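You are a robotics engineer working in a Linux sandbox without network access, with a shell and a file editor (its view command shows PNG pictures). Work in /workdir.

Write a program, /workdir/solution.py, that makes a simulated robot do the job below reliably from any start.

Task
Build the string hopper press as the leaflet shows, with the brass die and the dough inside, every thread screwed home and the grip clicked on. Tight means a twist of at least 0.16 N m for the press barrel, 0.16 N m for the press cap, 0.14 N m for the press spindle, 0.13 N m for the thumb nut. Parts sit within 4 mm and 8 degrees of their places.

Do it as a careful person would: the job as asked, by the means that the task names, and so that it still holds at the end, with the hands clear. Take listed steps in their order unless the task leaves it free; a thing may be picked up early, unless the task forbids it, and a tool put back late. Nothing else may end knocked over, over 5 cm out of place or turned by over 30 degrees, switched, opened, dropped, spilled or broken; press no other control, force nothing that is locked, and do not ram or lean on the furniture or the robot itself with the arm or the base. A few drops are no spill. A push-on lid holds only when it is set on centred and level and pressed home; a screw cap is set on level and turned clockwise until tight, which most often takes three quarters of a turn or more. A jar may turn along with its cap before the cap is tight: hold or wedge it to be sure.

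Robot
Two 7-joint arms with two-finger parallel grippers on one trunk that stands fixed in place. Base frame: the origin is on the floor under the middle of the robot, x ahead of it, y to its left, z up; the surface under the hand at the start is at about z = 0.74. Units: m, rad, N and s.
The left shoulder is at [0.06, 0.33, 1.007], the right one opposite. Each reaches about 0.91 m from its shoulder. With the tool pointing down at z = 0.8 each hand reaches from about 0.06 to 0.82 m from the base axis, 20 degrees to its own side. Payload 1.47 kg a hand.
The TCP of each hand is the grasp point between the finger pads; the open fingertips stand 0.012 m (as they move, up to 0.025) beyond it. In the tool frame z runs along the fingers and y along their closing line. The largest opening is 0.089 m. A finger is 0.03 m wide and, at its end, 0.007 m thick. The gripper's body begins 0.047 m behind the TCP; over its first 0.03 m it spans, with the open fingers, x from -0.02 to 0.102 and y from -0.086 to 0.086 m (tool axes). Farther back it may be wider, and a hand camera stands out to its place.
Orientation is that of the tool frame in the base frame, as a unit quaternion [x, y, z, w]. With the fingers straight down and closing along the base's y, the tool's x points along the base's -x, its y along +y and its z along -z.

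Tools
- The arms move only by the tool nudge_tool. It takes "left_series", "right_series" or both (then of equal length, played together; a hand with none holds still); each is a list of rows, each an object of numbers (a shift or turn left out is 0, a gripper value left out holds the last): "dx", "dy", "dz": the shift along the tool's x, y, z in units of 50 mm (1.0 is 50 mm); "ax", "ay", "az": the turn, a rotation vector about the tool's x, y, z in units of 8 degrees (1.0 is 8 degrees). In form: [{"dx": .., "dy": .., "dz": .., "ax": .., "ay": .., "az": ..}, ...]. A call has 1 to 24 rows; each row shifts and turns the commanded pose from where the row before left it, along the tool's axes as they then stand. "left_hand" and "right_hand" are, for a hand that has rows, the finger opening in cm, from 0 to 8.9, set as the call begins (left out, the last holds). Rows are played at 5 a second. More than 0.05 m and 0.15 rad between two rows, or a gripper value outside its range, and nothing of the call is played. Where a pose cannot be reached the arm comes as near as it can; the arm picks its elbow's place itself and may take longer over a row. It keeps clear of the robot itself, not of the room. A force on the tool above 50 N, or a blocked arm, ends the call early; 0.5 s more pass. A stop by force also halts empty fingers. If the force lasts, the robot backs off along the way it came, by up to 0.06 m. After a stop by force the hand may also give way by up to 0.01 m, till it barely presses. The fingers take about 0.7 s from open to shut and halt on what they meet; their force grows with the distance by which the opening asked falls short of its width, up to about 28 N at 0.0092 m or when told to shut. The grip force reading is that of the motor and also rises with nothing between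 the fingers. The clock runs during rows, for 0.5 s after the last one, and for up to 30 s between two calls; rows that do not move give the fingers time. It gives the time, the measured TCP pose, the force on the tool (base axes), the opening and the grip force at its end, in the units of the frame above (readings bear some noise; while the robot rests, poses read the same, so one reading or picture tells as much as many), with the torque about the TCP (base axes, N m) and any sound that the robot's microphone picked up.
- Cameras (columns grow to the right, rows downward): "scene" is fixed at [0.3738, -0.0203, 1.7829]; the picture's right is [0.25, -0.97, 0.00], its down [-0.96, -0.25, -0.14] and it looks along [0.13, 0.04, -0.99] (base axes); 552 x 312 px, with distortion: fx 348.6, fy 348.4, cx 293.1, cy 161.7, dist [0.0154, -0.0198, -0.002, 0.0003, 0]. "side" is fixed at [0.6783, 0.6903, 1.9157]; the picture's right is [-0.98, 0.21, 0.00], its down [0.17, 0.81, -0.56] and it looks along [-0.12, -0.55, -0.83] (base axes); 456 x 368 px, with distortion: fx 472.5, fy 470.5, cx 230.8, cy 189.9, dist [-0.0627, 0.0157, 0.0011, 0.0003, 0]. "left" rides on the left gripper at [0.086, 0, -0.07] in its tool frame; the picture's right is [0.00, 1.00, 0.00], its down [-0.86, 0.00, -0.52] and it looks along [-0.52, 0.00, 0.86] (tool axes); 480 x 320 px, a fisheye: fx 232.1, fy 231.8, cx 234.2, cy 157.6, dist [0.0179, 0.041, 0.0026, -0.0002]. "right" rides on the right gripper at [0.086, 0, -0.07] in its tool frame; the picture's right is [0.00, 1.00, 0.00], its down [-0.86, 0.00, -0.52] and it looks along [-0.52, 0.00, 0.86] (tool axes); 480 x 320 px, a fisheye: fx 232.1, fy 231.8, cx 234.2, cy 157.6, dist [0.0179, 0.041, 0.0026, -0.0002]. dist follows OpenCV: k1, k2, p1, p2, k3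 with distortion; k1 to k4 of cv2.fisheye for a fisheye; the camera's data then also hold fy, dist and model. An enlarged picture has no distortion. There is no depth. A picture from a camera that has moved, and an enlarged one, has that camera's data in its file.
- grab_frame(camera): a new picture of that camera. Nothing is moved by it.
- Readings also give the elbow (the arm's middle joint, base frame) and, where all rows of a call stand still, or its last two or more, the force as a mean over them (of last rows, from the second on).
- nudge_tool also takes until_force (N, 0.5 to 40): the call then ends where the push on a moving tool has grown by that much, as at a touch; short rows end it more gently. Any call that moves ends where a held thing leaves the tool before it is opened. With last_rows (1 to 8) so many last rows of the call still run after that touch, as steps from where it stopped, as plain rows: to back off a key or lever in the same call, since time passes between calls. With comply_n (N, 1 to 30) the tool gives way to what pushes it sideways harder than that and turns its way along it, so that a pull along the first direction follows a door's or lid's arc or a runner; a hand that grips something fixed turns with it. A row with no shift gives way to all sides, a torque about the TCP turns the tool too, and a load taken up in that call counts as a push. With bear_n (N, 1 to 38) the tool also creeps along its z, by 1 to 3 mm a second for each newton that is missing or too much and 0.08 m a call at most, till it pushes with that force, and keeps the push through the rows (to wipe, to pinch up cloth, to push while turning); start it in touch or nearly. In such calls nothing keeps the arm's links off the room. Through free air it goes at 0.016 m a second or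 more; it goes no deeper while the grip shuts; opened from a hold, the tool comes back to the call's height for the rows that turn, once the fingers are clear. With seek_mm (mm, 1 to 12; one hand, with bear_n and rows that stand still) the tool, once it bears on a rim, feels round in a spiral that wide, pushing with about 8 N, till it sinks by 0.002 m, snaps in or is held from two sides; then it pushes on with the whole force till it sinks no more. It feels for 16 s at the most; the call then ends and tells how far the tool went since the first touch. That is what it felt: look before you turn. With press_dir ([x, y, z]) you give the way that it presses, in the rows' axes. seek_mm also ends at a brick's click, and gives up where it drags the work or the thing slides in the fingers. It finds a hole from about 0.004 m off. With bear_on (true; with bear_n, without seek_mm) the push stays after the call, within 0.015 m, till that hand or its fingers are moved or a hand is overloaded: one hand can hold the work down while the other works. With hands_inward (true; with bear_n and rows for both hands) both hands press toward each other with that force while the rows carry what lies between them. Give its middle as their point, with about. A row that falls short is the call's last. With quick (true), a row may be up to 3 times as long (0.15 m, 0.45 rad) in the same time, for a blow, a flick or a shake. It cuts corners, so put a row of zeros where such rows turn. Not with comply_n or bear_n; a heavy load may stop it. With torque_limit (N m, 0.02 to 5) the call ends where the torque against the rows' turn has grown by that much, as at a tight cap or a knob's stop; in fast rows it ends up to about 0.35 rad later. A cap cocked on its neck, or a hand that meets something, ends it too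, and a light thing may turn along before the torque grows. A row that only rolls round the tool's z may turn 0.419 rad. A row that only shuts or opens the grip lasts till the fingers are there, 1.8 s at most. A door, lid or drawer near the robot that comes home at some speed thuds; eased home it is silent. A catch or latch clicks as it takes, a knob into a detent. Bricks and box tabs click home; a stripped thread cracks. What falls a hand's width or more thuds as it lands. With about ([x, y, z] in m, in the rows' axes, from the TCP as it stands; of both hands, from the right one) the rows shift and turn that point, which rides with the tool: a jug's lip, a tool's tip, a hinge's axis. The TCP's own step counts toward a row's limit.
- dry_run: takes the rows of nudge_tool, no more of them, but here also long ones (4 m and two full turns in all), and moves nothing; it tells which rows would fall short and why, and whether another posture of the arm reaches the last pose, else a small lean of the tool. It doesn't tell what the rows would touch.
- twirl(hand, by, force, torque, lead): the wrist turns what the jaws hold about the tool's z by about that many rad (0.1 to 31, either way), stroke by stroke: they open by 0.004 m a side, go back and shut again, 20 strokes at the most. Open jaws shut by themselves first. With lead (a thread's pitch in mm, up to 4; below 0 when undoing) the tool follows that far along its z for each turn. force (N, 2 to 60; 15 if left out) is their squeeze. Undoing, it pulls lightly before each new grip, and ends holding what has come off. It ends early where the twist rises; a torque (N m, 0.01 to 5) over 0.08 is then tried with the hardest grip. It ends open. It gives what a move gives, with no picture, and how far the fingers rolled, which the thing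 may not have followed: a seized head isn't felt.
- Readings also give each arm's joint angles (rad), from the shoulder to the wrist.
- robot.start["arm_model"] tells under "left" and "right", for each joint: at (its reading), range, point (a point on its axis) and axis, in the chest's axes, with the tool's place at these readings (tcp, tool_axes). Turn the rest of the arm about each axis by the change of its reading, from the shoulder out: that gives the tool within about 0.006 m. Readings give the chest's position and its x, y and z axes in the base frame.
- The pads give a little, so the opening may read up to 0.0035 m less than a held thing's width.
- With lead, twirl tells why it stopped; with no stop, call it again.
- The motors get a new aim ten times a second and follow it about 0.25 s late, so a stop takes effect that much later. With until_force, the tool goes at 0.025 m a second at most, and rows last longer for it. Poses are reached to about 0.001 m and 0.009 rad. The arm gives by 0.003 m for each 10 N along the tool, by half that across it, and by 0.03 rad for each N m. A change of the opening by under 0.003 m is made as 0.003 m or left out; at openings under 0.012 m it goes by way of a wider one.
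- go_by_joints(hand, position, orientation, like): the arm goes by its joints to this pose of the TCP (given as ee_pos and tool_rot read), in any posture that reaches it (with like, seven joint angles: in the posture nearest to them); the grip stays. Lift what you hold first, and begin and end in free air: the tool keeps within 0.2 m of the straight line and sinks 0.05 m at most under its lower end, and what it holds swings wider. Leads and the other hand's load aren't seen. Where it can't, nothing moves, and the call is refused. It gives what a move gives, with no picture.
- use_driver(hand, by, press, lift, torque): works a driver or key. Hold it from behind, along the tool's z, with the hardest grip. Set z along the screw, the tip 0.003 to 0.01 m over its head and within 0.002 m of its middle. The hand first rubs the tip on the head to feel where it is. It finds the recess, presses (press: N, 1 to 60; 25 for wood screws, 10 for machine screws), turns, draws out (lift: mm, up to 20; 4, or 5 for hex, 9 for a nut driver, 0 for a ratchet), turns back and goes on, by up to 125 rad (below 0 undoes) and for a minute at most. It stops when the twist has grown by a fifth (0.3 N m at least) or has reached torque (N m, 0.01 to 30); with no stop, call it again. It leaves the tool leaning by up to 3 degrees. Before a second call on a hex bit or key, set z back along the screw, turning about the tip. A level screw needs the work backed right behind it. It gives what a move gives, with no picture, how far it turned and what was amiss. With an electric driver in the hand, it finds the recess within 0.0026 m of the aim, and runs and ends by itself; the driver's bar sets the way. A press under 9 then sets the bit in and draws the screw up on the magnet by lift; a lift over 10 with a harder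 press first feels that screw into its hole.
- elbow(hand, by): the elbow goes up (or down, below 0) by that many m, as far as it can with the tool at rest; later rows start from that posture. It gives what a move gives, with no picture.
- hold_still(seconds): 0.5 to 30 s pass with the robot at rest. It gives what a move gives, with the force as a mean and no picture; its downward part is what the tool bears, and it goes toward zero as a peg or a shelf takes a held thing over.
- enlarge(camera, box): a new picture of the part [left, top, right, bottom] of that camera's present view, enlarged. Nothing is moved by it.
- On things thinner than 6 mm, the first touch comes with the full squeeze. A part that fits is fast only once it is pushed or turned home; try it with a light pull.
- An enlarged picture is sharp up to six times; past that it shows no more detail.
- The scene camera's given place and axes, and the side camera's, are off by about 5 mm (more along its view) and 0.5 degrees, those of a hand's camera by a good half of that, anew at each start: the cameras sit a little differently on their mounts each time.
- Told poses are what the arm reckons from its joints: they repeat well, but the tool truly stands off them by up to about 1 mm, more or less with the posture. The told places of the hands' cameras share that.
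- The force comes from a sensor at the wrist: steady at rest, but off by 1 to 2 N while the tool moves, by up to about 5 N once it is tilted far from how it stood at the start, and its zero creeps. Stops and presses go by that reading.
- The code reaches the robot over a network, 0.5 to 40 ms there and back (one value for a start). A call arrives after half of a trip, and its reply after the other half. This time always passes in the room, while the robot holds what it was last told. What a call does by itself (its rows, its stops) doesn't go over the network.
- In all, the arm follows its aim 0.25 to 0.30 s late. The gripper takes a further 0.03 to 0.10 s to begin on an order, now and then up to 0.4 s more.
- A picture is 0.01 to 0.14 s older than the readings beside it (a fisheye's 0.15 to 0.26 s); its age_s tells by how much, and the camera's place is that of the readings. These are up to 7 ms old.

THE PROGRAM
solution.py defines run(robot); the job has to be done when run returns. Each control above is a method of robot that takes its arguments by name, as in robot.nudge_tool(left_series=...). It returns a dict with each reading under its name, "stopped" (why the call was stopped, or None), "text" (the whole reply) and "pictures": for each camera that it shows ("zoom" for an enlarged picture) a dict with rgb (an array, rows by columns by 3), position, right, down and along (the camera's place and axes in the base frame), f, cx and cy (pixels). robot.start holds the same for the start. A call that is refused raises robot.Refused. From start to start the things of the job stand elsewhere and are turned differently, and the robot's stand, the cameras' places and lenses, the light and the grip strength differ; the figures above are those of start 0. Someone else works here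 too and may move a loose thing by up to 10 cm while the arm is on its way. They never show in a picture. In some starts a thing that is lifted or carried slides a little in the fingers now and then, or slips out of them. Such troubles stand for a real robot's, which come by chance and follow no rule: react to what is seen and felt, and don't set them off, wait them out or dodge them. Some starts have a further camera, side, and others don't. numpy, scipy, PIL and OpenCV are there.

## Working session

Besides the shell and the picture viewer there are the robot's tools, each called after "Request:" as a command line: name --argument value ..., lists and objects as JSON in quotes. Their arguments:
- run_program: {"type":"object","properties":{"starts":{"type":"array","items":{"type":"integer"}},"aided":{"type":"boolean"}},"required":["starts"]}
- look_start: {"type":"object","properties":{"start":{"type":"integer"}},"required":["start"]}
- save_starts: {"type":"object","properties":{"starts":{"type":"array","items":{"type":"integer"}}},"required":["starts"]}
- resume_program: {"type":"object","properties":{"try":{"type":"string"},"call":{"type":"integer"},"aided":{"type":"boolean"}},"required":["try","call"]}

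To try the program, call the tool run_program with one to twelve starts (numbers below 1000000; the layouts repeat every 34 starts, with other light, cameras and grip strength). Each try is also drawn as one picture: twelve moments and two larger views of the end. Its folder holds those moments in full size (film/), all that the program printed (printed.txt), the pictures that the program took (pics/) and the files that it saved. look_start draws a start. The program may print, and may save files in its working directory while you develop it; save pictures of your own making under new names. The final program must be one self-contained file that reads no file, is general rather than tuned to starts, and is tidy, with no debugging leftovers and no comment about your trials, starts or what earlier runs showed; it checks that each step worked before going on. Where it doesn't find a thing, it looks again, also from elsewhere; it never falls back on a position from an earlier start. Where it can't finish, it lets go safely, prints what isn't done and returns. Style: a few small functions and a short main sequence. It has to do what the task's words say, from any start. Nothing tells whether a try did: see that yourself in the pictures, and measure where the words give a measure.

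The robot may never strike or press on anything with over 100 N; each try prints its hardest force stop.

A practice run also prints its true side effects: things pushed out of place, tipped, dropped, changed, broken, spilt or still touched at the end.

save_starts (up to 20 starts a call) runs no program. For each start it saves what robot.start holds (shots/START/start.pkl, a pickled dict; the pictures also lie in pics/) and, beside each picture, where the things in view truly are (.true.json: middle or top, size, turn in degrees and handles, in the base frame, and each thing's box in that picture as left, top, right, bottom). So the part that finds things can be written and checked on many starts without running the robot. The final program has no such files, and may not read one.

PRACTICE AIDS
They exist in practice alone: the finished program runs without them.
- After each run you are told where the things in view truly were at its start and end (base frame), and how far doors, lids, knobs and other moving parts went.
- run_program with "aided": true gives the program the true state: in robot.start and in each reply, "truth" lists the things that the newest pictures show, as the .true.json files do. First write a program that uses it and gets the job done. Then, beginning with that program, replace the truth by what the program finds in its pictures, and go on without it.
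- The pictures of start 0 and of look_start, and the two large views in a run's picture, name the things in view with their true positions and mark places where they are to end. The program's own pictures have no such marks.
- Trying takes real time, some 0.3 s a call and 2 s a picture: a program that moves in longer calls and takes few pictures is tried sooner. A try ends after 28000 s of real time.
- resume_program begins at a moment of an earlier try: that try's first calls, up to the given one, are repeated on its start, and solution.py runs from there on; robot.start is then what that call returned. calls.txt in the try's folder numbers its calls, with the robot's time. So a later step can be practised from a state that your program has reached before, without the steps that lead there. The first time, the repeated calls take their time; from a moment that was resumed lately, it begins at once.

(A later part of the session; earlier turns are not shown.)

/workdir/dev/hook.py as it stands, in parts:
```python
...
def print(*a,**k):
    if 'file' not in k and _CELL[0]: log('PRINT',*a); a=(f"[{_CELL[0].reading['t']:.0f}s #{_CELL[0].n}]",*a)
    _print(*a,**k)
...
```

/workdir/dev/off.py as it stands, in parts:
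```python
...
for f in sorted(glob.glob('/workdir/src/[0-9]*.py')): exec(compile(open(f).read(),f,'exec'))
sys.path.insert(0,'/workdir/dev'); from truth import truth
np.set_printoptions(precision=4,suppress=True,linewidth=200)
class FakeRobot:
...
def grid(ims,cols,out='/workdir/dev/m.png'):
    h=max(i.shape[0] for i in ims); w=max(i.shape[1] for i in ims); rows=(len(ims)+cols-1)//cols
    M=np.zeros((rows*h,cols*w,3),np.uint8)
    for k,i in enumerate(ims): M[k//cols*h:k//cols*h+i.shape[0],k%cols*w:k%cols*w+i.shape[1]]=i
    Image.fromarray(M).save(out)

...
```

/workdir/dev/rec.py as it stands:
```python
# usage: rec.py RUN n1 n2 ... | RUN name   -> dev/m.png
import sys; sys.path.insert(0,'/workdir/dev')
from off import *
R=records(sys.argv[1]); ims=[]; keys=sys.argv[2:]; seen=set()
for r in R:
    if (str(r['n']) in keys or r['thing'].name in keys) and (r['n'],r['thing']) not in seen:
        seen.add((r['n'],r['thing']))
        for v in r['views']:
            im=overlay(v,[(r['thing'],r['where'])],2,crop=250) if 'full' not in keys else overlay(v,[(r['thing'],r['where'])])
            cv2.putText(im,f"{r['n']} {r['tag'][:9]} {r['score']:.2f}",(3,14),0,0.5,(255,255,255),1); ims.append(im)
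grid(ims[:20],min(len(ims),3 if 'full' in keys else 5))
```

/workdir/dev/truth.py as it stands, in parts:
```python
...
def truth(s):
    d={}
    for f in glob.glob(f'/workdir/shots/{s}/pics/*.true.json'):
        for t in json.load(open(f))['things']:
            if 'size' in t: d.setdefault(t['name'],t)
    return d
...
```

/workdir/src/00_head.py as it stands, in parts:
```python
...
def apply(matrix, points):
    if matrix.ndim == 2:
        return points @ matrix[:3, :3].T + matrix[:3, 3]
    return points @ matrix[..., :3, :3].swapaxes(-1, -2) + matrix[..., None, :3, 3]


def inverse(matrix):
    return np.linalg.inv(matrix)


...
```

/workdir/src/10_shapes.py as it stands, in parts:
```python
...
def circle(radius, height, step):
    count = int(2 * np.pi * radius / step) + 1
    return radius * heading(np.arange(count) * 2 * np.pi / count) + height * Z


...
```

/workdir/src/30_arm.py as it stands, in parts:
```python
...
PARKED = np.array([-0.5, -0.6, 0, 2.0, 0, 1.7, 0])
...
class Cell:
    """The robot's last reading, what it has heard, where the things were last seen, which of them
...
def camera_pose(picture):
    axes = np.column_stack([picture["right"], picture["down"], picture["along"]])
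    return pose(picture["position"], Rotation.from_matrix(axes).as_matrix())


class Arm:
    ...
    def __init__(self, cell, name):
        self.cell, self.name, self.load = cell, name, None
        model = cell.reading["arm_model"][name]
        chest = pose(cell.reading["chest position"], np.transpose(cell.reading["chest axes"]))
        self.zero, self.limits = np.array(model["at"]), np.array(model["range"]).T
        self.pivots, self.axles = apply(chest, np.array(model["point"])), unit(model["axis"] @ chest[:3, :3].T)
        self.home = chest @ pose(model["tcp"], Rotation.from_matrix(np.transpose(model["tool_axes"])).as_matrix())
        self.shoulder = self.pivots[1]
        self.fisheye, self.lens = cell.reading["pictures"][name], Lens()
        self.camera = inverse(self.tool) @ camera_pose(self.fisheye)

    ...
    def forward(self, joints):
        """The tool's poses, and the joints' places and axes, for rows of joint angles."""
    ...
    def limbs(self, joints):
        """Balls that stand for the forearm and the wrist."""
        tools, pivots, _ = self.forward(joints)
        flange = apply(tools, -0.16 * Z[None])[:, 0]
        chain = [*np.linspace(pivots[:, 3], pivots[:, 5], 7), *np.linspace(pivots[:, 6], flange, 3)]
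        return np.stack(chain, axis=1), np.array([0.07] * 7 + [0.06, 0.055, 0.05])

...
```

Request:
run_program --starts '[0,1,2,4,5,6,7,8]' --aided true

```text
start 0: the program ran to its end; ended at 504 s after 251 calls; force stops 0; side effects: none; picture: runs/026_start0/film.png
truly, at the start (base frame, m): press stand middle [0.606, 0.022, 0.796], turned -90.0 degrees; brass die middle [0.503, 0.175, 0.757], turned -94.0 degrees; rice dough roll middle [0.602, 0.266, 0.772], turned -152.0 degrees; press piston middle [0.6, 0.162, 0.76], turned 90.0 degrees; press crank middle [0.481, -0.166, 0.762], turned 147.0 degrees; press barrel middle [0.713, 0.184, 0.777], turned -131.0 degrees; press cap middle [0.602, -0.153, 0.767], turned 40.0 degrees; press spindle middle [0.724, -0.165, 0.762], turned -84.0 degrees; thumb nut middle [0.744, -0.244, 0.759], turned 27.0 degrees; crank grip middle [0.545, -0.259, 0.761], turned -31.0 degrees; steel star die middle [0.514, 0.256, 0.757], turned 90.0 degrees; beech board middle [0.606, 0.022, 0.757], turned -90.0 degrees
truly, at the end (base frame, m): press stand middle [0.606, 0.022, 0.796], turned -90.0 degrees; brass die middle [0.607, 0.021, 0.843], turned 92.0 degrees; rice dough roll middle [0.602, 0.266, 0.772], turned -152.0 degrees; press piston middle [0.6, 0.162, 0.76], turned 90.0 degrees; press crank middle [0.482, -0.166, 0.762], turned 147.0 degrees; press barrel middle [0.714, 0.184, 0.777], turned 153.0 degrees; press cap middle [0.602, -0.153, 0.767], turned 40.0 degrees; press spindle middle [0.727, -0.165, 0.762], turned -28.0 degrees; thumb nut middle [0.744, -0.244, 0.759], turned 27.0 degrees; crank grip middle [0.546, -0.257, 0.761], turned 46.0 degrees
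[102s #56] Trouble: the fingers missed the brass die
[208s #114] Trouble: the fingers missed the barrel
[264s #141] Trouble: the fingers missed the barrel
[322s #168] Trouble: the fingers missed the barrel
[379s #195] Trouble: the fingers missed the barrel
[437s #222] Trouble: the fingers missed the barrel
[500s #249] Trouble: the fingers missed the barrel
[500s #249] Not done: barrel, dough, piston, cap, spindle, crank, thumb nut, grip

start 1: the program did not end by itself; ended at 753 s after 367 calls; force stops 0; side effects: none; picture: runs/026_start1/film.png
truly, at the start (base frame, m): press stand middle [0.609, 0.005, 0.796], turned -91.0 degrees; brass die middle [0.592, 0.315, 0.754], turned -172.0 degrees; rice dough roll middle [0.722, 0.271, 0.772], turned -128.0 degrees; press piston middle [0.62, 0.165, 0.76], turned 161.0 degrees; press crank middle [0.465, -0.138, 0.762], turned -167.0 degrees; press barrel middle [0.71, 0.184, 0.777], turned -115.0 degrees; press cap middle [0.598, -0.135, 0.767], turned 89.0 degrees; press spindle middle [0.723, -0.208, 0.762], turned -23.0 degrees; thumb nut middle [0.591, -0.22, 0.759], turned -161.0 degrees; crank grip middle [0.544, -0.198, 0.761], turned -93.0 degrees; steel star die middle [0.522, 0.241, 0.757], turned 89.0 degrees; beech board middle [0.609, 0.005, 0.757], turned -91.0 degrees
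truly, at the end (base frame, m): press stand middle [0.609, 0.006, 0.796], turned -91.0 degrees; brass die middle [0.61, 0.005, 0.843], turned 25.0 degrees; rice dough roll middle [0.609, 0.005, 0.872], turned -155.0 degrees; press piston middle [0.62, 0.165, 0.76], turned 161.0 degrees; press crank middle [0.465, -0.138, 0.762], turned -167.0 degrees; press barrel middle [0.609, 0.006, 0.873], turned -49.0 degrees; press cap middle [0.598, -0.134, 0.767], turned 89.0 degrees; press spindle middle [0.722, -0.211, 0.762], turned -77.0 degrees; thumb nut middle [0.591, -0.22, 0.759], turned -161.0 degrees; crank grip middle [0.546, -0.198, 0.761], turned -16.0 degrees; beech board middle [0.609, 0.005, 0.757], turned -91.0 degrees; steel star die middle [0.522, 0.241, 0.757], turned 89.0 degrees; string hopper press leaflet middle [0.883, 0.003, 0.873], turned -90.0 degrees
[189s #110] Trouble: the brass die is not where it was
[222s #122] Trouble: no free way for the left arm
[489s #238] Trouble: no way to take hold of the dough
[551s #270] Trouble: no way to take hold of the dough
[618s #302] Trouble: no way to take hold of the dough
[684s #334] Trouble: no way to take hold of the dough

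start 2: the program ran to its end; ended at 1169 s after 503 calls; force stops 0; side effects: none; picture: runs/026_start2/film.png
truly, at the start (base frame, m): press stand middle [0.655, -0.011, 0.796], turned -90.0 degrees; brass die middle [0.579, 0.123, 0.757], turned 98.0 degrees; rice dough roll middle [0.67, 0.287, 0.772], turned -155.0 degrees; press piston middle [0.641, 0.155, 0.76], turned -98.0 degrees; press crank middle [0.558, -0.226, 0.762], turned 32.0 degrees; press barrel middle [0.726, 0.144, 0.777], turned 64.0 degrees; press cap middle [0.645, -0.151, 0.767], turned 90.0 degrees; press spindle middle [0.788, 0.114, 0.762], turned -63.0 degrees; thumb nut middle [0.626, -0.278, 0.759], turned 170.0 degrees; crank grip middle [0.74, -0.343, 0.751], turned -21.0 degrees
truly, at the end (base frame, m): press stand middle [0.623, -0.03, 0.796], turned -89.0 degrees; brass die middle [0.622, -0.031, 0.843], turned -164.0 degrees; rice dough roll middle [0.622, -0.031, 0.872], turned 108.0 degrees; press piston middle [0.623, -0.03, 0.904], turned -26.0 degrees; press crank middle [0.597, -0.041, 0.979], turned -157.0 degrees; press barrel middle [0.623, -0.03, 0.873], turned 119.0 degrees; press cap middle [0.623, -0.03, 0.92], turned -138.0 degrees; press spindle middle [0.623, -0.03, 0.953], turned 113.0 degrees; thumb nut middle [0.623, -0.03, 0.988], turned 133.0 degrees; crank grip middle [0.57, -0.053, 0.992], turned -115.0 degrees
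[1040s #426] Trouble: the crank is not where it was

start 4: the program ran to its end; ended at 1426 s after 671 calls; force stops 0; side effects: none; picture: runs/026_start4/film.png
truly, at the start (base frame, m): press stand middle [0.614, 0.118, 0.796], turned -90.0 degrees; brass die middle [0.508, 0.257, 0.757], turned -152.0 degrees; rice dough roll middle [0.687, 0.439, 0.762], turned 16.0 degrees; press piston middle [0.61, 0.258, 0.76], turned 90.0 degrees; press crank middle [0.657, -0.24, 0.752], turned 135.0 degrees; press barrel middle [0.7, 0.258, 0.792], turned 90.0 degrees; press cap middle [0.604, -0.022, 0.767], turned 90.0 degrees; press spindle middle [0.609, -0.079, 0.762], turned -37.0 degrees; thumb nut middle [0.741, -0.16, 0.759], turned 11.0 degrees; crank grip middle [0.64, -0.142, 0.761], turned 28.0 degrees; steel star die middle [0.525, 0.354, 0.757], turned 90.0 degrees; beech board middle [0.614, 0.118, 0.757], turned -90.0 degrees
truly, at the end (base frame, m): press stand middle [0.55, 0.09, 0.796], turned -90.0 degrees; brass die middle [0.551, 0.089, 0.843], turned -68.0 degrees; rice dough roll middle [0.551, 0.091, 0.872], turned 96.0 degrees; press piston middle [0.549, 0.089, 0.904], turned -105.0 degrees; press crank middle [0.524, 0.08, 0.979], turned -160.0 degrees; press barrel middle [0.55, 0.09, 0.873], turned -144.0 degrees; press cap middle [0.55, 0.09, 0.92], turned -155.0 degrees; press spindle middle [0.55, 0.09, 0.953], turned -69.0 degrees; thumb nut middle [0.55, 0.09, 0.988], turned 146.0 degrees; crank grip middle [0.496, 0.07, 0.992], turned -91.0 degrees
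[392s #205] Trouble: the piston is not where it was
[455s #247] Trouble: the piston is not where it was
[528s #289] Trouble: the piston is not where it was
[624s #355] Trouble: the piston is not where it was
[688s #397] Trouble: the piston is not where it was

start 5: the program crashed; ended at 1225 s after 584 calls; force stops 0; side effects: none; picture: runs/026_start5/film.png
truly, at the start (base frame, m): press stand middle [0.625, -0.012, 0.796], turned 178.0 degrees; brass die middle [0.551, 0.155, 0.757], turned -146.0 degrees; rice dough roll middle [0.7, 0.294, 0.772], turned 107.0 degrees; press piston middle [0.73, 0.218, 0.76], turned 126.0 degrees; press crank middle [0.452, -0.186, 0.758], turned 100.0 degrees; press barrel middle [0.711, 0.13, 0.777], turned 147.0 degrees; press cap middle [0.618, -0.215, 0.767], turned -15.0 degrees; press spindle middle [0.726, -0.166, 0.762], turned 5.0 degrees; thumb nut middle [0.712, -0.289, 0.759], turned -116.0 degrees; crank grip middle [0.546, -0.278, 0.761], turned -24.0 degrees; steel star die middle [0.523, 0.238, 0.757], turned 90.0 degrees; beech board middle [0.613, 0.003, 0.757], turned -90.0 degrees
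truly, at the end (base frame, m): press stand middle [0.648, 0.213, 0.796], turned 139.0 degrees; brass die middle [0.648, 0.214, 0.843], turned 155.0 degrees; rice dough roll middle [0.648, 0.213, 0.872], turned -19.0 degrees; press piston middle [0.648, 0.212, 0.904], turned 154.0 degrees; press crank middle [0.652, 0.242, 0.977], turned 82.0 degrees; press barrel middle [0.648, 0.213, 0.873], turned -103.0 degrees; press cap middle [0.648, 0.213, 0.92], turned 117.0 degrees; press spindle middle [0.648, 0.213, 0.953], turned 172.0 degrees; thumb nut middle [0.499, -0.429, 0.749], turned 91.0 degrees; crank grip middle [0.546, -0.278, 0.761], turned -24.0 degrees; green napkin middle [0.588, -0.563, 0.763], its own corners [[0.603, -0.567, 0.741], [0.621, -0.46, 0.741], [0.556, -0.495, 0.754], [0.571, -0.683, 0.741]], 23% lying open
nd): the arm was blocked (hand on something outside); the commanded pose is now the measured one
[579s #296] Trouble: stopped (left hand): the arm was blocked (hand on something outside); the commanded pose is now the measured one
[1211s #573] Trouble: stopped (right hand): the arm was blocked; the commanded pose is now the measured one
[1213s #574] Trouble: stopped in row 3 (right hand): the arm was blocked (hand on something outside); the commanded pose is now the measured one
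[1214s #575] Trouble: stopped in row 3 (right hand): the arm was blocked (hand on something outside); the commanded pose is now the measured one
[1215s #576] Trouble: stopped in row 3 (right hand): the arm was blocked (hand on something outside); the commanded pose is now the measured one
[1216s #577] Trouble: stopped in row 1 (right hand): the arm was blocked; the commanded pose is now the measured one
[1218s #578] Trouble: stopped in row 3 (right hand): the arm was blocked (hand on something outside); the commanded pose is now the measured one
[1218s #578] Not done: thumb nut, grip
[1219s #579] Trouble: stopped in row 3 (right hand): the arm was blocked (hand on something outside); the commanded pose is now the measured one
[1220s #580] Trouble: stopped in row 3 (right hand): the arm was blocked (hand on something outside); the commanded pose is now the measured one
[1222s #581] Trouble: stopped in row 3 (right hand): the arm was blocked (hand on something outside); the commanded pose is now the measured one
[1223s #582] Trouble: stopped in row 3 (right hand): the arm was blocked (hand on something outside); the commanded pose is now the measured one
[1224s #583] Trouble: stopped in row 3 (right hand): the arm was blocked (hand on something outside); the commanded pose is now the measured one
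[1225s #584] Trouble: stopped in row 3 (right hand): the arm was blocked (hand on something outside); the commanded pose is now the measured one
Traceback (most recent call last):
  File "solution.py", line 1522, in run
    try: _run(robot)
         ~~~~^^^^^^^
  File "solution.py", line 1442, in run
    persist(cell, clear_hands)
    ~~~~~~~^^^^^^^^^^^^^^^^^^^
  File "solution.py", line 1431, in persist
    raise Trouble("too many mishaps")
<run_path>.Trouble: too many mishaps

start 6: the program did not end by itself; ended at 453 s after 223 calls; force stops 0; side effects: none; picture: runs/026_start6/film.png
truly, at the start (base frame, m): press stand middle [0.651, 0.005, 0.796], turned -7.0 degrees; brass die middle [0.471, 0.154, 0.757], turned -161.0 degrees; rice dough roll middle [0.603, 0.23, 0.772], turned 86.0 degrees; press piston middle [0.634, 0.142, 0.76], turned 54.0 degrees; press crank middle [0.502, -0.133, 0.762], turned -72.0 degrees; press barrel middle [0.724, 0.169, 0.777], turned 125.0 degrees; press cap middle [0.615, -0.161, 0.767], turned 11.0 degrees; press spindle middle [0.689, -0.114, 0.762], turned -173.0 degrees; thumb nut middle [0.535, -0.217, 0.759], turned 1.0 degrees; crank grip middle [0.563, -0.326, 0.751], turned 43.0 degrees; steel star die middle [0.523, 0.238, 0.757], turned 90.0 degrees; beech board middle [0.613, 0.003, 0.757], turned -90.0 degrees
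truly, at the end (base frame, m): press stand middle [0.62, -0.008, 0.796], turned -3.0 degrees; brass die middle [0.62, -0.009, 0.843], turned 166.0 degrees; rice dough roll middle [0.602, 0.23, 0.772], turned 86.0 degrees; press piston middle [0.633, 0.142, 0.76], turned 54.0 degrees; press crank middle [0.501, -0.133, 0.762], turned -72.0 degrees; press barrel middle [0.62, -0.008, 0.873], turned -99.0 degrees; press cap middle [0.614, -0.161, 0.767], turned 11.0 degrees; press spindle middle [0.688, -0.116, 0.762], turned -134.0 degrees; thumb nut middle [0.534, -0.217, 0.759], turned 1.0 degrees; crank grip middle [0.563, -0.326, 0.751], turned 43.0 degrees; steel star die middle [0.522, 0.238, 0.757], turned 90.0 degrees; beech board middle [0.612, 0.003, 0.757], turned -90.0 degrees; string hopper press leaflet middle [0.883, 0.003, 0.873], turned -90.0 degrees
[192s #113] Trouble: the brass die is not where it was
[264s #143] Trouble: the barrel is not where it was

start 7: the program ran to its end; ended at 1608 s after 802 calls; force stops 0; side effects: none; picture: runs/026_start7/film.png
truly, at the start (base frame, m): press stand middle [0.688, 0.049, 0.796], turned 85.0 degrees; brass die middle [0.58, 0.238, 0.757], turned -90.0 degrees; rice dough roll middle [0.721, 0.353, 0.772], turned 45.0 degrees; press piston middle [0.653, 0.179, 0.76], turned 160.0 degrees; press crank middle [0.506, 0.232, 0.759], turned 58.0 degrees; press barrel middle [0.751, 0.209, 0.792], turned 89.0 degrees; press cap middle [0.673, -0.092, 0.767], turned 24.0 degrees; press spindle middle [0.799, -0.081, 0.761], turned 6.0 degrees; thumb nut middle [0.61, -0.262, 0.749], turned 166.0 degrees; crank grip middle [0.737, -0.279, 0.751], turned 96.0 degrees; beech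 board middle [0.663, 0.07, 0.757], turned -91.0 degrees; steel star die middle [0.577, 0.307, 0.757], turned 89.0 degrees
truly, at the end (base frame, m): press stand middle [0.615, 0.013, 0.796], turned 88.0 degrees; brass die middle [0.616, 0.014, 0.843], turned -2.0 degrees; rice dough roll middle [0.616, 0.012, 0.872], turned 4.0 degrees; press piston middle [0.615, 0.014, 0.904], turned 42.0 degrees; press crank middle [0.596, -0.008, 0.979], turned -134.0 degrees; press barrel middle [0.615, 0.013, 0.873], turned 113.0 degrees; press cap middle [0.615, 0.013, 0.92], turned -19.0 degrees; press spindle middle [0.615, 0.013, 0.953], turned -43.0 degrees; thumb nut middle [0.615, 0.013, 0.988], turned 21.0 degrees; crank grip middle [0.576, -0.029, 0.992], turned 70.0 degrees
[832s #395] Trouble: the thumb nut is not where it was
[892s #431] Trouble: the spindle is not where it was
[1229s #544] Trouble: the crank is not where it was
[1308s #592] Trouble: the crank is not where it was
[1513s #736] Trouble: the grip does not stay in place

start 8: the program ran to its end; ended at 1086 s after 455 calls; force stops 0; side effects: none; picture: runs/026_start8/film.png
truly, at the start (base frame, m): press stand middle [0.663, 0.003, 0.796], turned -90.0 degrees; brass die middle [0.516, 0.16, 0.757], turned 99.0 degrees; rice dough roll middle [0.71, 0.266, 0.772], turned -157.0 degrees; press piston middle [0.678, 0.133, 0.76], turned 131.0 degrees; press crank middle [0.5, -0.204, 0.756], turned -89.0 degrees; press barrel middle [0.764, 0.171, 0.777], turned 35.0 degrees; press cap middle [0.666, -0.131, 0.767], turned 118.0 degrees; press spindle middle [0.776, -0.091, 0.762], turned -87.0 degrees; thumb nut middle [0.647, -0.337, 0.749], turned -61.0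 degrees; crank grip middle [0.553, -0.139, 0.761], turned 110.0 degrees; green napkin middle [0.638, -0.564, 0.763], its own corners [[0.653, -0.567, 0.741], [0.671, -0.46, 0.741], [0.606, -0.495, 0.754], [0.621, -0.683, 0.741]], 23% lying open; steel star die middle [0.573, 0.238, 0.757], turned 90.0 degrees
truly, at the end (base frame, m): press stand middle [0.623, -0.014, 0.796], turned -96.0 degrees; brass die middle [0.623, -0.013, 0.843], turned -135.0 degrees; rice dough roll middle [0.623, -0.014, 0.872], turned 140.0 degrees; press piston middle [0.624, -0.015, 0.904], turned -5.0 degrees; press crank middle [0.596, -0.007, 0.979], turned 165.0 degrees; press barrel middle [0.623, -0.014, 0.873], turned 102.0 degrees; press cap middle [0.623, -0.014, 0.92], turned -85.0 degrees; press spindle middle [0.623, -0.014, 0.953], turned -103.0 degrees; thumb nut middle [0.623, -0.014, 0.988], turned 69.0 degrees; crank grip middle [0.567, 0.0, 0.992], turned -88.0 degrees
```

```bash
cd /workdir; free -m; for s in 1 6; do echo == $s; tail -n 5 runs/026_start$s/log.txt | cut -c1-200; tail -n 3 runs/026_start$s/calls.txt | cut -c1-200;  ls runs/026_start$s; done; echo == 0; sed -n 4,32p runs/026_start0/log.txt | cut -c1-200
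```

```text
               total        used        free      shared  buff/cache   available
Mem:            3984         353        3488          13         364        3631
Swap:              0           0           0
== 1
[728s #353] recognise b nut 0.93 [2.7 0.1 1.3] FOUND ['thumb nut'] cpu 1
[728s #353] mount dough
[737s #360]   seen dough [0.43, 0.32, 0.17, 0.56] [608.8   5.7 894. ] tilt 169.4 yaw 93 moved [ 2.4  1.1 -0.2] ERR [ 2.2 -2.5  0.4]
[737s #360] plan_hold right dough none cpu 5
[753s #367]   seen dough [0.55, 0.44, 0.28, 0.63] [605.5   7.3 893. ] tilt 166.5 yaw 100 moved [-0.9  3.2 -0.8] ERR [ 1.3  0.6 -0.4]
363 751.8 s go_by_joints
364 752.6 s nudge_tool
365 752.6 s enlarge
calls.txt
film
film.png
log.txt
pics
printed.txt
solution.py
== 6
[440s #210]   stop twirl the twist at the wrist rose to the torque asked for
[440s #210]    ['fingers rolled: 17.942', 'stopped: the twist at the wrist rose to the torque asked for']
[447s #217]   seen barrel [0.91, 0.9, 0.88, 0.4] [618.8  -6.9 830.2] tilt 0.1 yaw 2 moved [-0.3  0.  -1.1] ERR [-1.2  1.1 -0.3]
[447s #217] mount dough
[453s #223]   seen dough [0.94, 0.94, 0.25, 0.25, 0.94, 0.94, 0.94] [601.5 231.1 750.4] tilt 0.1 yaw -180 moved [-0.4 -0.   1.2] ERR [-0.5  1.1  0.4]
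219 451.9 s go_by_joints
220 452.7 s nudge_tool
221 452.7 s enlarge
calls.txt
film
film.png
log.txt
pics
printed.txt
solution.py
== 0
[54s #42] mount brass die
[83s #48]   seen brass die [0.67, 0.96, 0.7, 0.14, 0.66, 0.36, 0.7] [504.5 175.  748.6] tilt 0.3 yaw -0 moved [ -3.8  -1.5 -10.8] ERR [ 1.5 -0.  -1.4]
[83s #48] plan_hold left brass die cost 1.5 w 48/60 lean 0 slant 0 tip [-0.  -0.   7.1] cpu 5
[96s #52]   fit approach brass die 0.93 moved [-0.   0.2  0. ] turned [ 0.1 -0.  -0. ] ERR [ 1.4  0.2 -1.4]
[102s #56] PRINT Trouble: the fingers missed the brass die
[102s #56] clear_hands
[106s #58] survey
[118s #68] recognise s die 0.84 [ 3.4 -1.   3.8]; arrel 0.93 [1.2 1.2 0. ]; dough 0.92 [ 0.1  0.9 -1.9]; iston 1.04 [ 1.1  0.6 -0.6]; cap 1.16 [ 0.8 -0.2 -1.2]; indle 0.87 [ 2.1  0.6 -1.9]; crank 1.14
[118s #68] mount brass die
[145s #75]   seen brass die [0.65, 0.94, 0.65, 0.12, 0.13, 0.34, 0.66] [496.3 102.2 748.8] tilt 0.4 yaw -1 moved [-2.   1.3 -5. ] ERR [ 1.4  0.2 -1.2]
[145s #75] plan_hold left brass die cost 1.5 w 48/60 lean 0 slant 0 tip [ 0.  -0.   7.1] cpu 2
[153s #79]   fit approach brass die 0.93 moved [ 0.1 -0.   0. ] turned [-0. -0.  0.] ERR [ 1.4  0.2 -1.2]
[157s #82] grasp left w 47.2 f 27.4 cpu 0
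[159s #83] plan_seat left [607.9  22.1 835.2] tilt 0.0 yaw -180 cpu 0
[159s #83] set_on left
[165s #87]   fit measure_load brass die 0.88 moved [ 1.6  0.1 -0.7] turned [-0.1  1.  -0. ] ERR [ 0.9  0.2 -1.4]
[165s #88]   fit measure_press stand 1.24 moved [-0.1 -0.   0. ] turned [ 0.  0. -0.] ERR [ 1.8  0.1 -0.8]
[170s #92] lower left True off [ 0.1 -0.6 -0.9] force [-0.8  0.3  1.6] cpu 0
[177s #100]   seen brass die [0.76, 0.76, 0.41, 0.56] [608.9  22.2 834.9] tilt 0.3 yaw -179 moved [ 1.2  0.1 -0.3] ERR [ 2.   1.1 -1.1]
[177s #100] mount barrel
[184s #106]   seen barrel [0.92, 0.29, 0.39, 0.18, 0.17, 0.34, 0.48] [749.3 211.4 779.4] tilt 94.0 yaw -42 moved [ 0.6 -0.3 -0.6] ERR [ 1.8  0.9 -0.6]
[184s #106] plan_hold left barrel cost 3.9 w 49/61 lean 19 slant 75 tip [-0.3 -8.3 32.6] cpu 12
[201s #110]   fit approach barrel 0.87 moved [ 0.1 -0.2  0. ] turned [-0.1  0.1 -0. ] ERR [ 1.9  0.8 -0.5]
[208s #114] PRINT Trouble: the fingers missed the barrel
[208s #114] clear_hands
[212s #116] survey
[223s #126] recognise arrel 0.92 [ 1.5  0.7 -0.5]; dough 0.77 [ 0.3  1.  -2.8]; iston 1.04 [ 1.   0.4 -1.3]; cap 1.15 [1.  0.1 0.3]; indle 0.88 [1.4 0.8 0.6]; crank 1.13 [ 0.2  0.3 -0.7]; b nut 0.95 [
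[223s #126] mount barrel
[250s #133]   seen barrel [0.93, 0.42, 0.28, 0.12, 0.16, 0.2, 0.45] [748.1 212.4 779.4] tilt 94.0 yaw -43 moved [ 0.6 -0.3 -0.1] ERR [ 2.1  0.5 -0.5]
```

```bash
cd /workdir && grep -n -B7 -A2 "PRINT" runs/026_start5/log.txt | cut -c1-200 | head -70
```

```text
18-[119s #78] plan_hold left barrel cost 2.8 w 49/61 lean 34 slant 60 tip [ 1.2 -9.5 36.1] cpu 9
19-[132s #82]   fit approach barrel 0.84 moved [-0.1 -0.   0.1] turned [ 0.2 -0.1 -0.2] ERR [0.9 2.2 0.6]
20-[137s #85] grasp left w 48.3 f 28.1 cpu 0
21-[139s #86] plan_seat left [626.3  -9.7 834.9] tilt 0.0 yaw -1 cpu 0
22-[139s #86] set_on left
23-[145s #89]   fit measure_load barrel 1.32 moved [ 0.9  2.2 -2.1] turned [-0.2  0.1 -0. ] ERR [0.7 2.5 1.1]
24-[145s #90]   fit measure_press brass die 0.39 moved [ 0.5  2.4 -0. ] turned [ 0.  0. -0.] ERR [0.7 4.7 0.4]
25:[145s #90] PRINT Trouble: the brass die is not where it was
26-[145s #90] clear_hands
27-[146s #91] set_down left
28-[146s #91] plan_rest left [379.9   9.9 740.1] tilt 0.2 yaw 143 cpu 0
29-[148s #93] refused go_by_joints it found no way there; nothing moved
30-[174s #100]   stop nudge_tool stopped in row 4 (left hand): the force on the tool changed by as much as was asked; the commanded pose now li
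31:[177s #102] PRINT Trouble: no free way for the left arm
32-[177s #102] clear_hands
33-[182s #104] survey
34-[193s #114] recognise arrel 0.64 [ 241.1 -230.1   11. ]; dough 0.87 [ 0.8  2.6 -1.5]; iston 1.02 [ 0.8  1.7 -1.1]; cap 1.06 [ 0.4  1.4 -0.4]; indle 0.82 [0.1 1.  1.5]; crank 1.10 [ 1.3  1.5 -1.2]; 
35-[193s #114] mount barrel
36-[215s #120]   seen barrel [0.25, 0.1, 0.08, 0.11, 0.13, 0.11, -0.02] [ 616.7 -213.7  751.2] tilt 9.3 yaw 3 moved [-0.4 -0.3  0.2] ERR [ 240.7 -230.4   11.2]
37:[215s #120] PRINT Trouble: the barrel is not where it was
38-[215s #120] clear_hands
39-[220s #122] survey
--
60-[404s #198] mount dough
61-[410s #204]   seen dough [0.96, 0.97, 0.94, 0.16, 0.17, 0.31, 0.96] [700.7 296.5 750.3] tilt 0.0 yaw 48 moved [ 0.1  0.8 -0.6] ERR [0.7 2.5 0.3]
62-[410s #204] plan_hold left dough cost 0.6 w 40/52 lean 0 slant 0 tip [ 0.  0. 22.] cpu 6
63-[424s #209]   fit approach dough 0.94 moved [ 0.1 -0.1 -0. ] turned [-0. -0. -0.] ERR [0.8 2.4 0.3]
64-[429s #212]   stop nudge_tool stopped in row 2 (left hand): the held thing left the tool; the commanded pose is now the measured one
65-[429s #212] grasp left w 36.8 f 3.5 cpu 0
66-[430s #213]   stop nudge_tool stopped in row 4 (left hand): the held thing left the tool; the commanded pose is now the measured one
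67:[430s #213] PRINT Trouble: stopped in row 4 (left hand): the held thing left the tool; the commanded pose is now the measured one
68-[430s #213] clear_hands
69-[431s #214] set_down left
--
91-[548s #282]   fit measure_load piston 0.93 moved [-1.5  2.1  0.1] turned [-0.3  0.6  0. ] ERR [-0.1  1.5  0.3]
92-[548s #283]   fit measure_press barrel 1.02 moved [0.1 0.1 0.1] turned [-0. -0. -0.] ERR [1.  2.1 0.3]
93-[553s #287]   stop nudge_tool stopped in row 4 (left hand): the force on the tool changed by as much as was asked; the commanded pose now li
94-[562s #288]   stop nudge_tool stopped in row 3 (left hand): it sank and bears again, or is held from two sides; the commanded pose is now th
95-[563s #289]   stop nudge_tool stopped in row 3 (left hand): the force on the tool changed by as much as was asked; the commanded pose now li
96-[563s #289] lower left True off [ -1.5   0.4 -12.5] force [ 0.1 -0.6 -0.2] cpu 0
97-[571s #291]   stop nudge_tool stopped in row 4 (left hand): the arm was blocked (hand on something outside); the commanded pose is now the m
98:[571s #291] PRINT Trouble: stopped in row 4 (left hand): the arm was blocked (hand on something outside); the commanded pose is now the measured one
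99-[571s #291] clear_hands
100-[572s #292]   stop nudge_tool stopped in row 3 (left hand): the arm was blocked (hand on something outside); the commanded pose is now the m
101:[572s #292] PRINT Trouble: stopped in row 3 (left hand): the arm was blocked (hand on something outside); the commanded pose is now the measured one
102-[572s #292] clear_hands
103-[574s #293]   stop nudge_tool stopped in row 3 (left hand): the arm was blocked (hand on something outside); the commanded pose is now the m
104:[574s #293] PRINT Trouble: stopped in row 3 (left hand): the arm was blocked (hand on something outside); the commanded pose is now the measured one
105-[574s #293] clear_hands
106-[577s #294]   stop nudge_tool stopped in row 3 (left hand): the arm was blocked (hand on something outside); the commanded pose is now the m
107:[577s #294] PRINT Trouble: stopped in row 3 (left hand): the arm was blocked (hand on something outside); the commanded pose is now the measured one
108-[577s #294] clear_hands
109-[579s #296]   stop go_by_joints stopped (left hand): the arm was blocked (hand on something outside); the commanded pose is now the measured o
110:[579s #296] PRINT Trouble: stopped (left hand): the arm was blocked (hand on something outside); the commanded pose is now the measured one
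111-[579s #296] clear_hands
112-[583s #298] survey
--
210-[1179s #561] grasp right w 21.2 f 28.2 cpu 0
211-[1181s #562] plan_seat right None cpu 0
212-[1181s #562] set_down right
213-[1181s #562] plan_rest right [ 500.  -430.   739.7] tilt 0.3 yaw -146 cpu 0
214-[1181s #563] refused go_by_joints it found no way there; nothing moved
215-[1207s #570]   stop nudge_tool stopped in row 4 (right hand): the force on the tool changed by as much as was asked; the commanded pose now l
216-[1211s #573]   stop go_by_joints stopped (right hand): the arm was blocked; the commanded pose is now the measured one
217:[1211s #573] PRINT Trouble: stopped (right hand): the arm was blocked; the commanded pose is now the measured one
218-[1211s #573] clear_hands
219-[1213s #574]   stop nudge_tool stopped in row 3 (right hand): the arm was blocked (hand on something outside); the commanded pose is now the 
220:[1213s #574] PRINT Trouble: stopped in row 3 (right hand): the arm was blocked (hand on something outside); the commanded pose is now the measured one
221-[1213s #574] clear_hands
222-[1214s #575]   stop nudge_tool stopped in row 3 (right hand): the arm was blocked (hand on something outside); the commanded pose is now the 
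```

```bash
cd /workdir && sed -n 196,216p runs/026_start5/log.txt | cut -c1-170; sed -n 560,576p runs/026_start5/calls.txt; ls runs/026_start5/film; echo; sed -n 64,80p runs/026_start5/log.txt | cut -c1-170
```

```text
[1107s #519] plan_rest right [ 500.  -389.9  739.8] tilt 0.3 yaw 4 cpu 0
[1107s #520] refused go_by_joints it found no way there; nothing moved
[1132s #526]   stop nudge_tool stopped in row 4 (right hand): the force on the tool changed by as much as was asked; the commanded pose now l
[1140s #534]   seen thumb nut [0.87, 0.4, 0.69, 0.53, 0.66, 0.47, 0.52] [ 499.7 -388.6  739.1] tilt 0.7 yaw 6 moved [-0.1  1.4  0.2] ERR [-0.4  0.4 -0.9]
[1140s #534] plan_hold right thumb nut cost 3.6 w 22/34 lean 29 slant 30 tip [ 0.4 10.9 11.4] cpu 1
[1146s #538]   fit approach thumb nut 0.69 moved [ 0.1 -0.1  0. ] turned [ 0.  0. -0.] ERR [-0.3  0.4 -0.9]
[1150s #541] grasp right w 21.6 f 28.6 cpu 0
[1152s #542] plan_seat right None cpu 0
[1152s #542] set_down right
[1152s #542] plan_rest right [ 500.  -410.   739.7] tilt 0.0 yaw 2 cpu 0
[1156s #545]   stop nudge_tool stopped in row 4 (right hand): the force on the tool changed by as much as was asked; the commanded pose now l
[1164s #553]   seen thumb nut [0.88, 0.4, 0.54, 0.5, 0.53, 0.48, 0.54] [ 501.  -409.9  739.1] tilt 0.3 yaw 3 moved [ 0.4  0.2 -0.4] ERR [-0.   0.1 -1. ]
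[1164s #553] plan_hold right thumb nut cost 3.6 w 22/34 lean 30 slant 30 tip [-6.1 -9.  11.4] cpu 1
[1175s #558]   fit approach thumb nut 0.60 moved [ 0.1  0.3 -0. ] turned [ 0.1 -0.   0. ] ERR [ 0.1  0.3 -1. ]
[1179s #561] grasp right w 21.2 f 28.2 cpu 0
[1181s #562] plan_seat right None cpu 0
[1181s #562] set_down right
[1181s #562] plan_rest right [ 500.  -430.   739.7] tilt 0.3 yaw -146 cpu 0
[1181s #563] refused go_by_joints it found no way there; nothing moved
[1207s #570]   stop nudge_tool stopped in row 4 (right hand): the force on the tool changed by as much as was asked; the commanded pose now l
[1211s #573]   stop go_by_joints stopped (right hand): the arm was blocked; the commanded pose is now the measured one
560 1186.8 s nudge_tool
561 1192.1 s nudge_tool
562 1197.5 s nudge_tool
563 1202.8 s nudge_tool
564 1203.9 s nudge_tool
565 1205.2 s nudge_tool
566 1207.0 s nudge_tool
567 1208.1 s nudge_tool
568 1209.4 s nudge_tool
569 1211.3 s go_by_joints
570 1213.1 s nudge_tool
571 1214.3 s nudge_tool
572 1215.3 s nudge_tool
573 1215.8 s nudge_tool
574 1217.6 s nudge_tool
575 1218.8 s nudge_tool
576 1220.5 s nudge_tool
00_0s.png
01_25s.png
02_87s.png
03_110s.png
04_145s.png
05_184s.png
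06_296s.png
07_441s.png
08_550s.png
09_737s.png
10_1069s.png
11_1225s.png

[429s #212]   stop nudge_tool stopped in row 2 (left hand): the held thing left the tool; the commanded pose is now the measured one
[429s #212] grasp left w 36.8 f 3.5 cpu 0
[430s #213]   stop nudge_tool stopped in row 4 (left hand): the held thing left the tool; the commanded pose is now the measured one
[430s #213] PRINT Trouble: stopped in row 4 (left hand): the held thing left the tool; the commanded pose is now the measured one
[430s #213] clear_hands
[431s #214] set_down left
[431s #214] plan_rest left [520. 370. 740.] tilt 0.1 yaw 30 cpu 0
[441s #220] survey
[454s #230] recognise dough 0.88 [ 1.1  1.4 -0.4]; iston 1.01 [ 0.7  1.6 -1.4]; cap 1.03 [0.3 2.  0.9]; indle 0.83 [-0.4  1.6  2.8]; crank 1.11 [ 1.1  2.  -0.5]; b nut 0.
[454s #230] mount dough
[478s #237]   seen dough [0.94, 0.95, 0.94, 0.09, 0.08, 0.94, 0.94] [701.9 296.6 750. ] tilt 0.1 yaw -1 moved [-0.2  0.2  0.4] ERR [ 0.9  1.6 -0. ]
[478s #237] plan_hold left dough cost 0.6 w 40/52 lean 0 slant 0 tip [ 0. -0. 22.] cpu 11
[496s #242]   fit approach dough 0.92 moved [-0.4 -0.1  0. ] turned [ 0.1 -0.1  0. ] ERR [ 0.5  1.6 -0. ]
[501s #245] grasp left w 36.1 f 2.0 cpu 0
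[502s #246] plan_seat left [626.1  -9.8 895.4] tilt 0.0 yaw -147 cpu 0
[502s #246] set_on left
[506s #249]   fit measure_load dough 0.40 moved [1.4 1.9 0.6] turned [ 1.1 -2.9 -1.4] ERR [ 1.2  1.5 -0. ]
```

View /workdir/runs/026_start5/film.png

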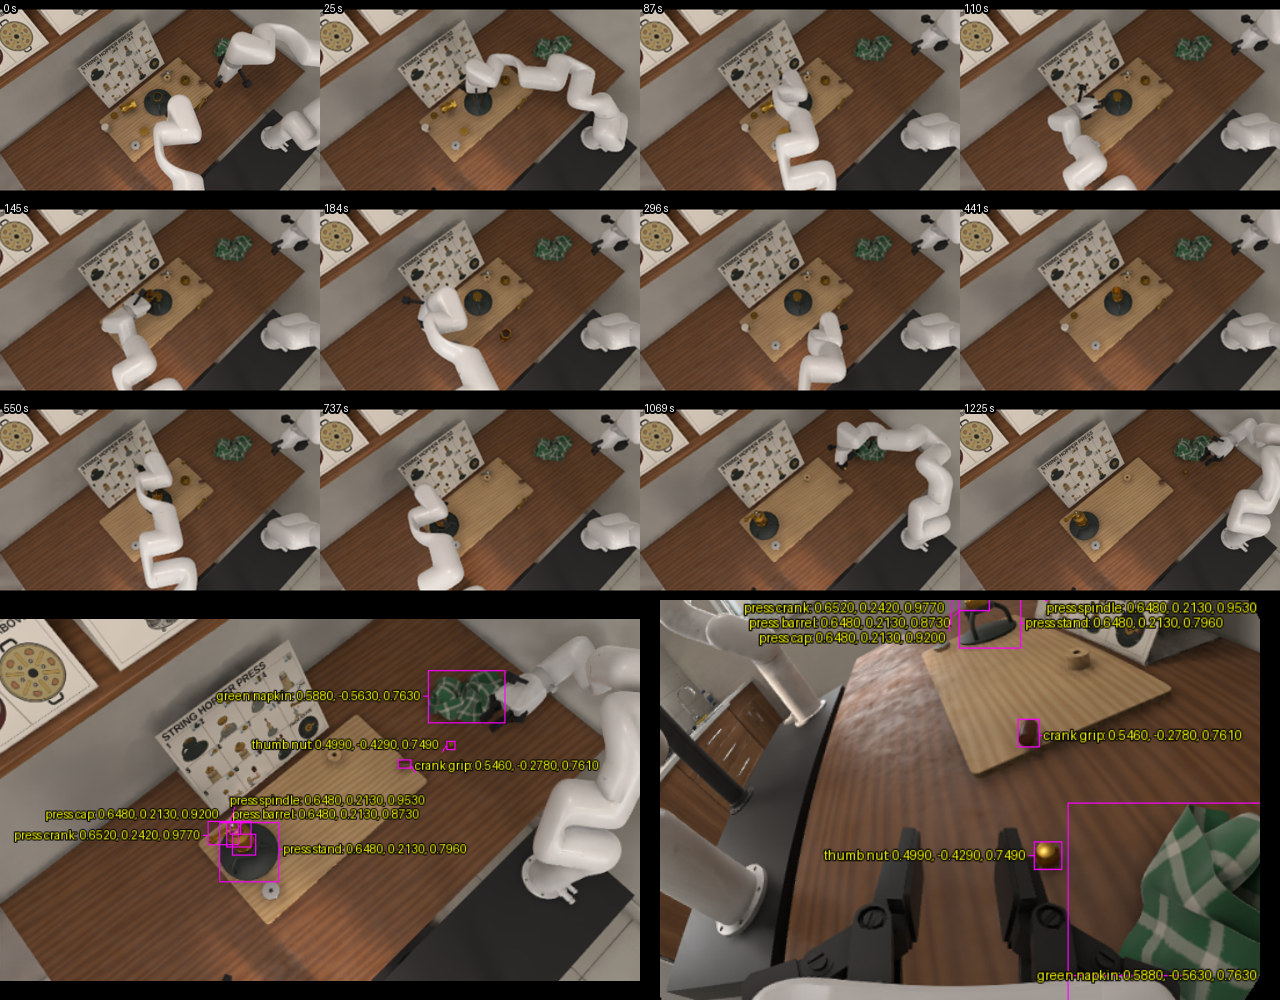

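```bash
cd /workdir && cat > dev/walls.py <<'EOF'
import sys; sys.path.insert(0,'/workdir/dev')
from off import *
ims=[]
for n in map(int,sys.argv[1:]):
    s=FakeRobot(n).start; p=s['pictures']['scene']; rgb=p['rgb']
    xs,ys=np.meshgrid(np.linspace(1.3,-0.1,200),np.linspace(1.2,-1.2,343),indexing='ij')
    P=np.stack([xs,ys,0*xs+0.74],-1); L=apply(inverse(camera_pose(p)),P); px=L[...,:2]/L[...,2:]*p['f']+[p['cx'],p['cy']]
    im=cv2.remap(rgb,np.float32(px),None,cv2.INTER_LINEAR)
    for y in (-0.8,0.8): c=int((1.2-y)/2.4*342); im[::4,c]=(0,255,255)
    im[int(0.3/1.4*199),::4]=(0,255,255)
    cv2.putText(im,str(n),(3,14),0,0.5,(255,255,0),1); ims.append(im)
grid(ims,4)
c=Cell(FakeRobot(0)); np.set_printoptions(precision=2)
for a in c.arms: print(a.limbs(PARKED[None])[0][0][[0,6,9]], a.forward(PARKED[None])[0][0][:3,3])
EOF
python dev/walls.py 0 1 2 3 4 5 6 7 8 9 10 11 12 13 14 15 16 17 18 19
```

```text
[[-0.05  0.27  1.28]
 [ 0.24  0.43  1.41]
 [ 0.31  0.47  1.33]] [0.31 0.47 1.17]
[[-0.05 -0.27  1.28]
 [ 0.24 -0.43  1.41]
 [ 0.31 -0.46  1.33]] [ 0.31 -0.47  1.17]
```

View /workdir/dev/m.png

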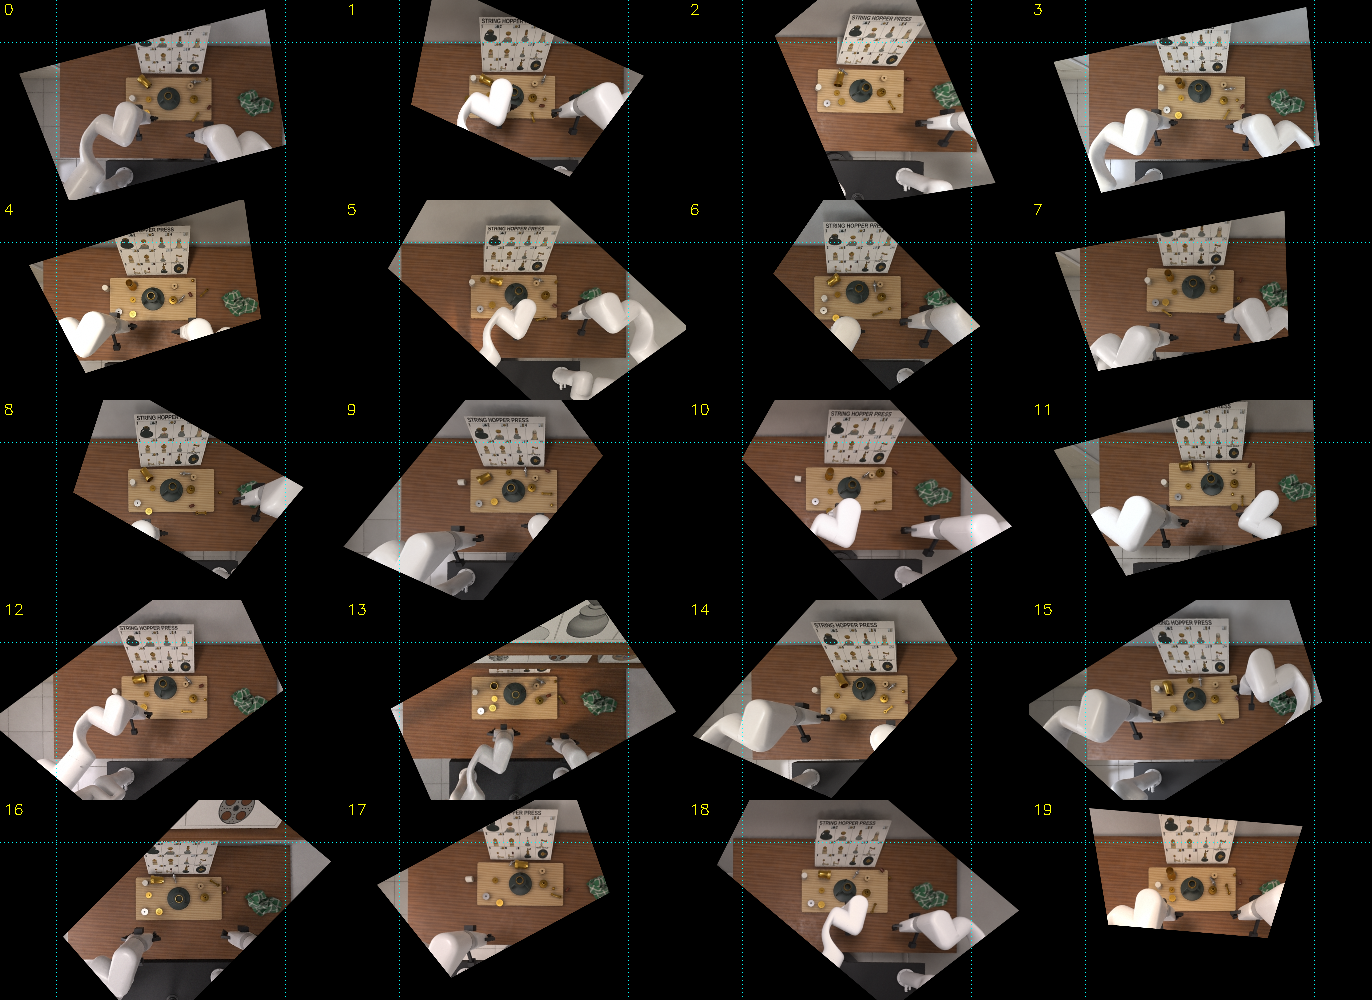

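```bash
cd /workdir && python - <<'EOF'
import sys; sys.path.insert(0,'/workdir/dev')
from off import *
ims=[]
for n in (13,16,5,25,27,31):
    s=FakeRobot(n).start; p=s['pictures']['scene']; T=truth(n)
    print(n,np.round(p['position'],2),T.get('beech board',{}).get('centre'))
    im=p['rgb'].copy()
    b=T['beech board']['centre'] if 'beech board' in T else [0.61,0,0]
    for z,x,col in ((1.4,0.1,(255,0,0)),(1.5,0.1,(0,255,0)),(1.6,0.1,(0,0,255)),(1.4,0.2,(255,255,0)),(1.3,0.2,(0,255,255))):
        P=np.array([[b[0]+x,y,z] for y in np.linspace(-0.6,0.6,80)]); L=apply(inverse(camera_pose(p)),P); px=L[...,:2]/L[...,2:]*p['f']+[p['cx'],p['cy']]
        for u,v in px[L[:,2]>0.05]: cv2.circle(im,(int(u),int(v)),1,col,-1)
    ims.append(im)
grid(ims,2)
EOF
grep -n "grasp\|approach barrel" runs/026_start0/log.txt | cut -c1-150 | head; sed -n 108,116p runs/026_start0/calls.txt
```

```text
13 [0.71 0.09 2.1 ] [0.613, 0.003, 0.757]
16 [ 0.63 -0.02  1.75] [0.613, -0.047, 0.757]
5 [0.21 0.29 2.1 ] [0.613, 0.003, 0.757]
25 [0.43 0.07 1.73] None
27 [ 0.39 -0.16  1.76] [0.613, 0.003, 0.757]
31 [0.38 0.13 1.88] [0.656, 0.012, 0.757]
16:[157s #82] grasp left w 47.2 f 27.4 cpu 0
26:[201s #110]   fit approach barrel 0.87 moved [ 0.1 -0.2  0. ] turned [-0.1  0.1 -0. ] ERR [ 1.9  0.8 -0.5]
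34:[258s #137]   fit approach barrel 0.87 moved [0.  0.1 0. ] turned [-0.   0.  -0.1] ERR [ 2.2  0.6 -0.5]
42:[316s #164]   fit approach barrel 0.86 moved [-0.1 -0.1  0.1] turned [-0.  0. -0.] ERR [ 2.   0.7 -0.5]
50:[373s #191]   fit approach barrel 0.87 moved [ 0.2 -0.2  0. ] turned [-0.1  0.1 -0.1] ERR [ 1.8  0.7 -0.5]
58:[431s #218]   fit approach barrel 0.89 moved [-0.  -0.   0.1] turned [-0.1  0.1 -0.1] ERR [ 1.7  1.1 -0.8]
66:[494s #245]   fit approach barrel 0.87 moved [0.2 0.1 0.1] turned [-0.1  0.1 -0.1] ERR [ 1.4  1.4 -0.8]
108 200.3 s go_by_joints
109 201.1 s nudge_tool
110 201.1 s enlarge
111 202.0 s nudge_tool
112 204.4 s nudge_tool
113 206.1 s nudge_tool
114 207.5 s nudge_tool
115 208.8 s nudge_tool
116 211.6 s go_by_joints
```

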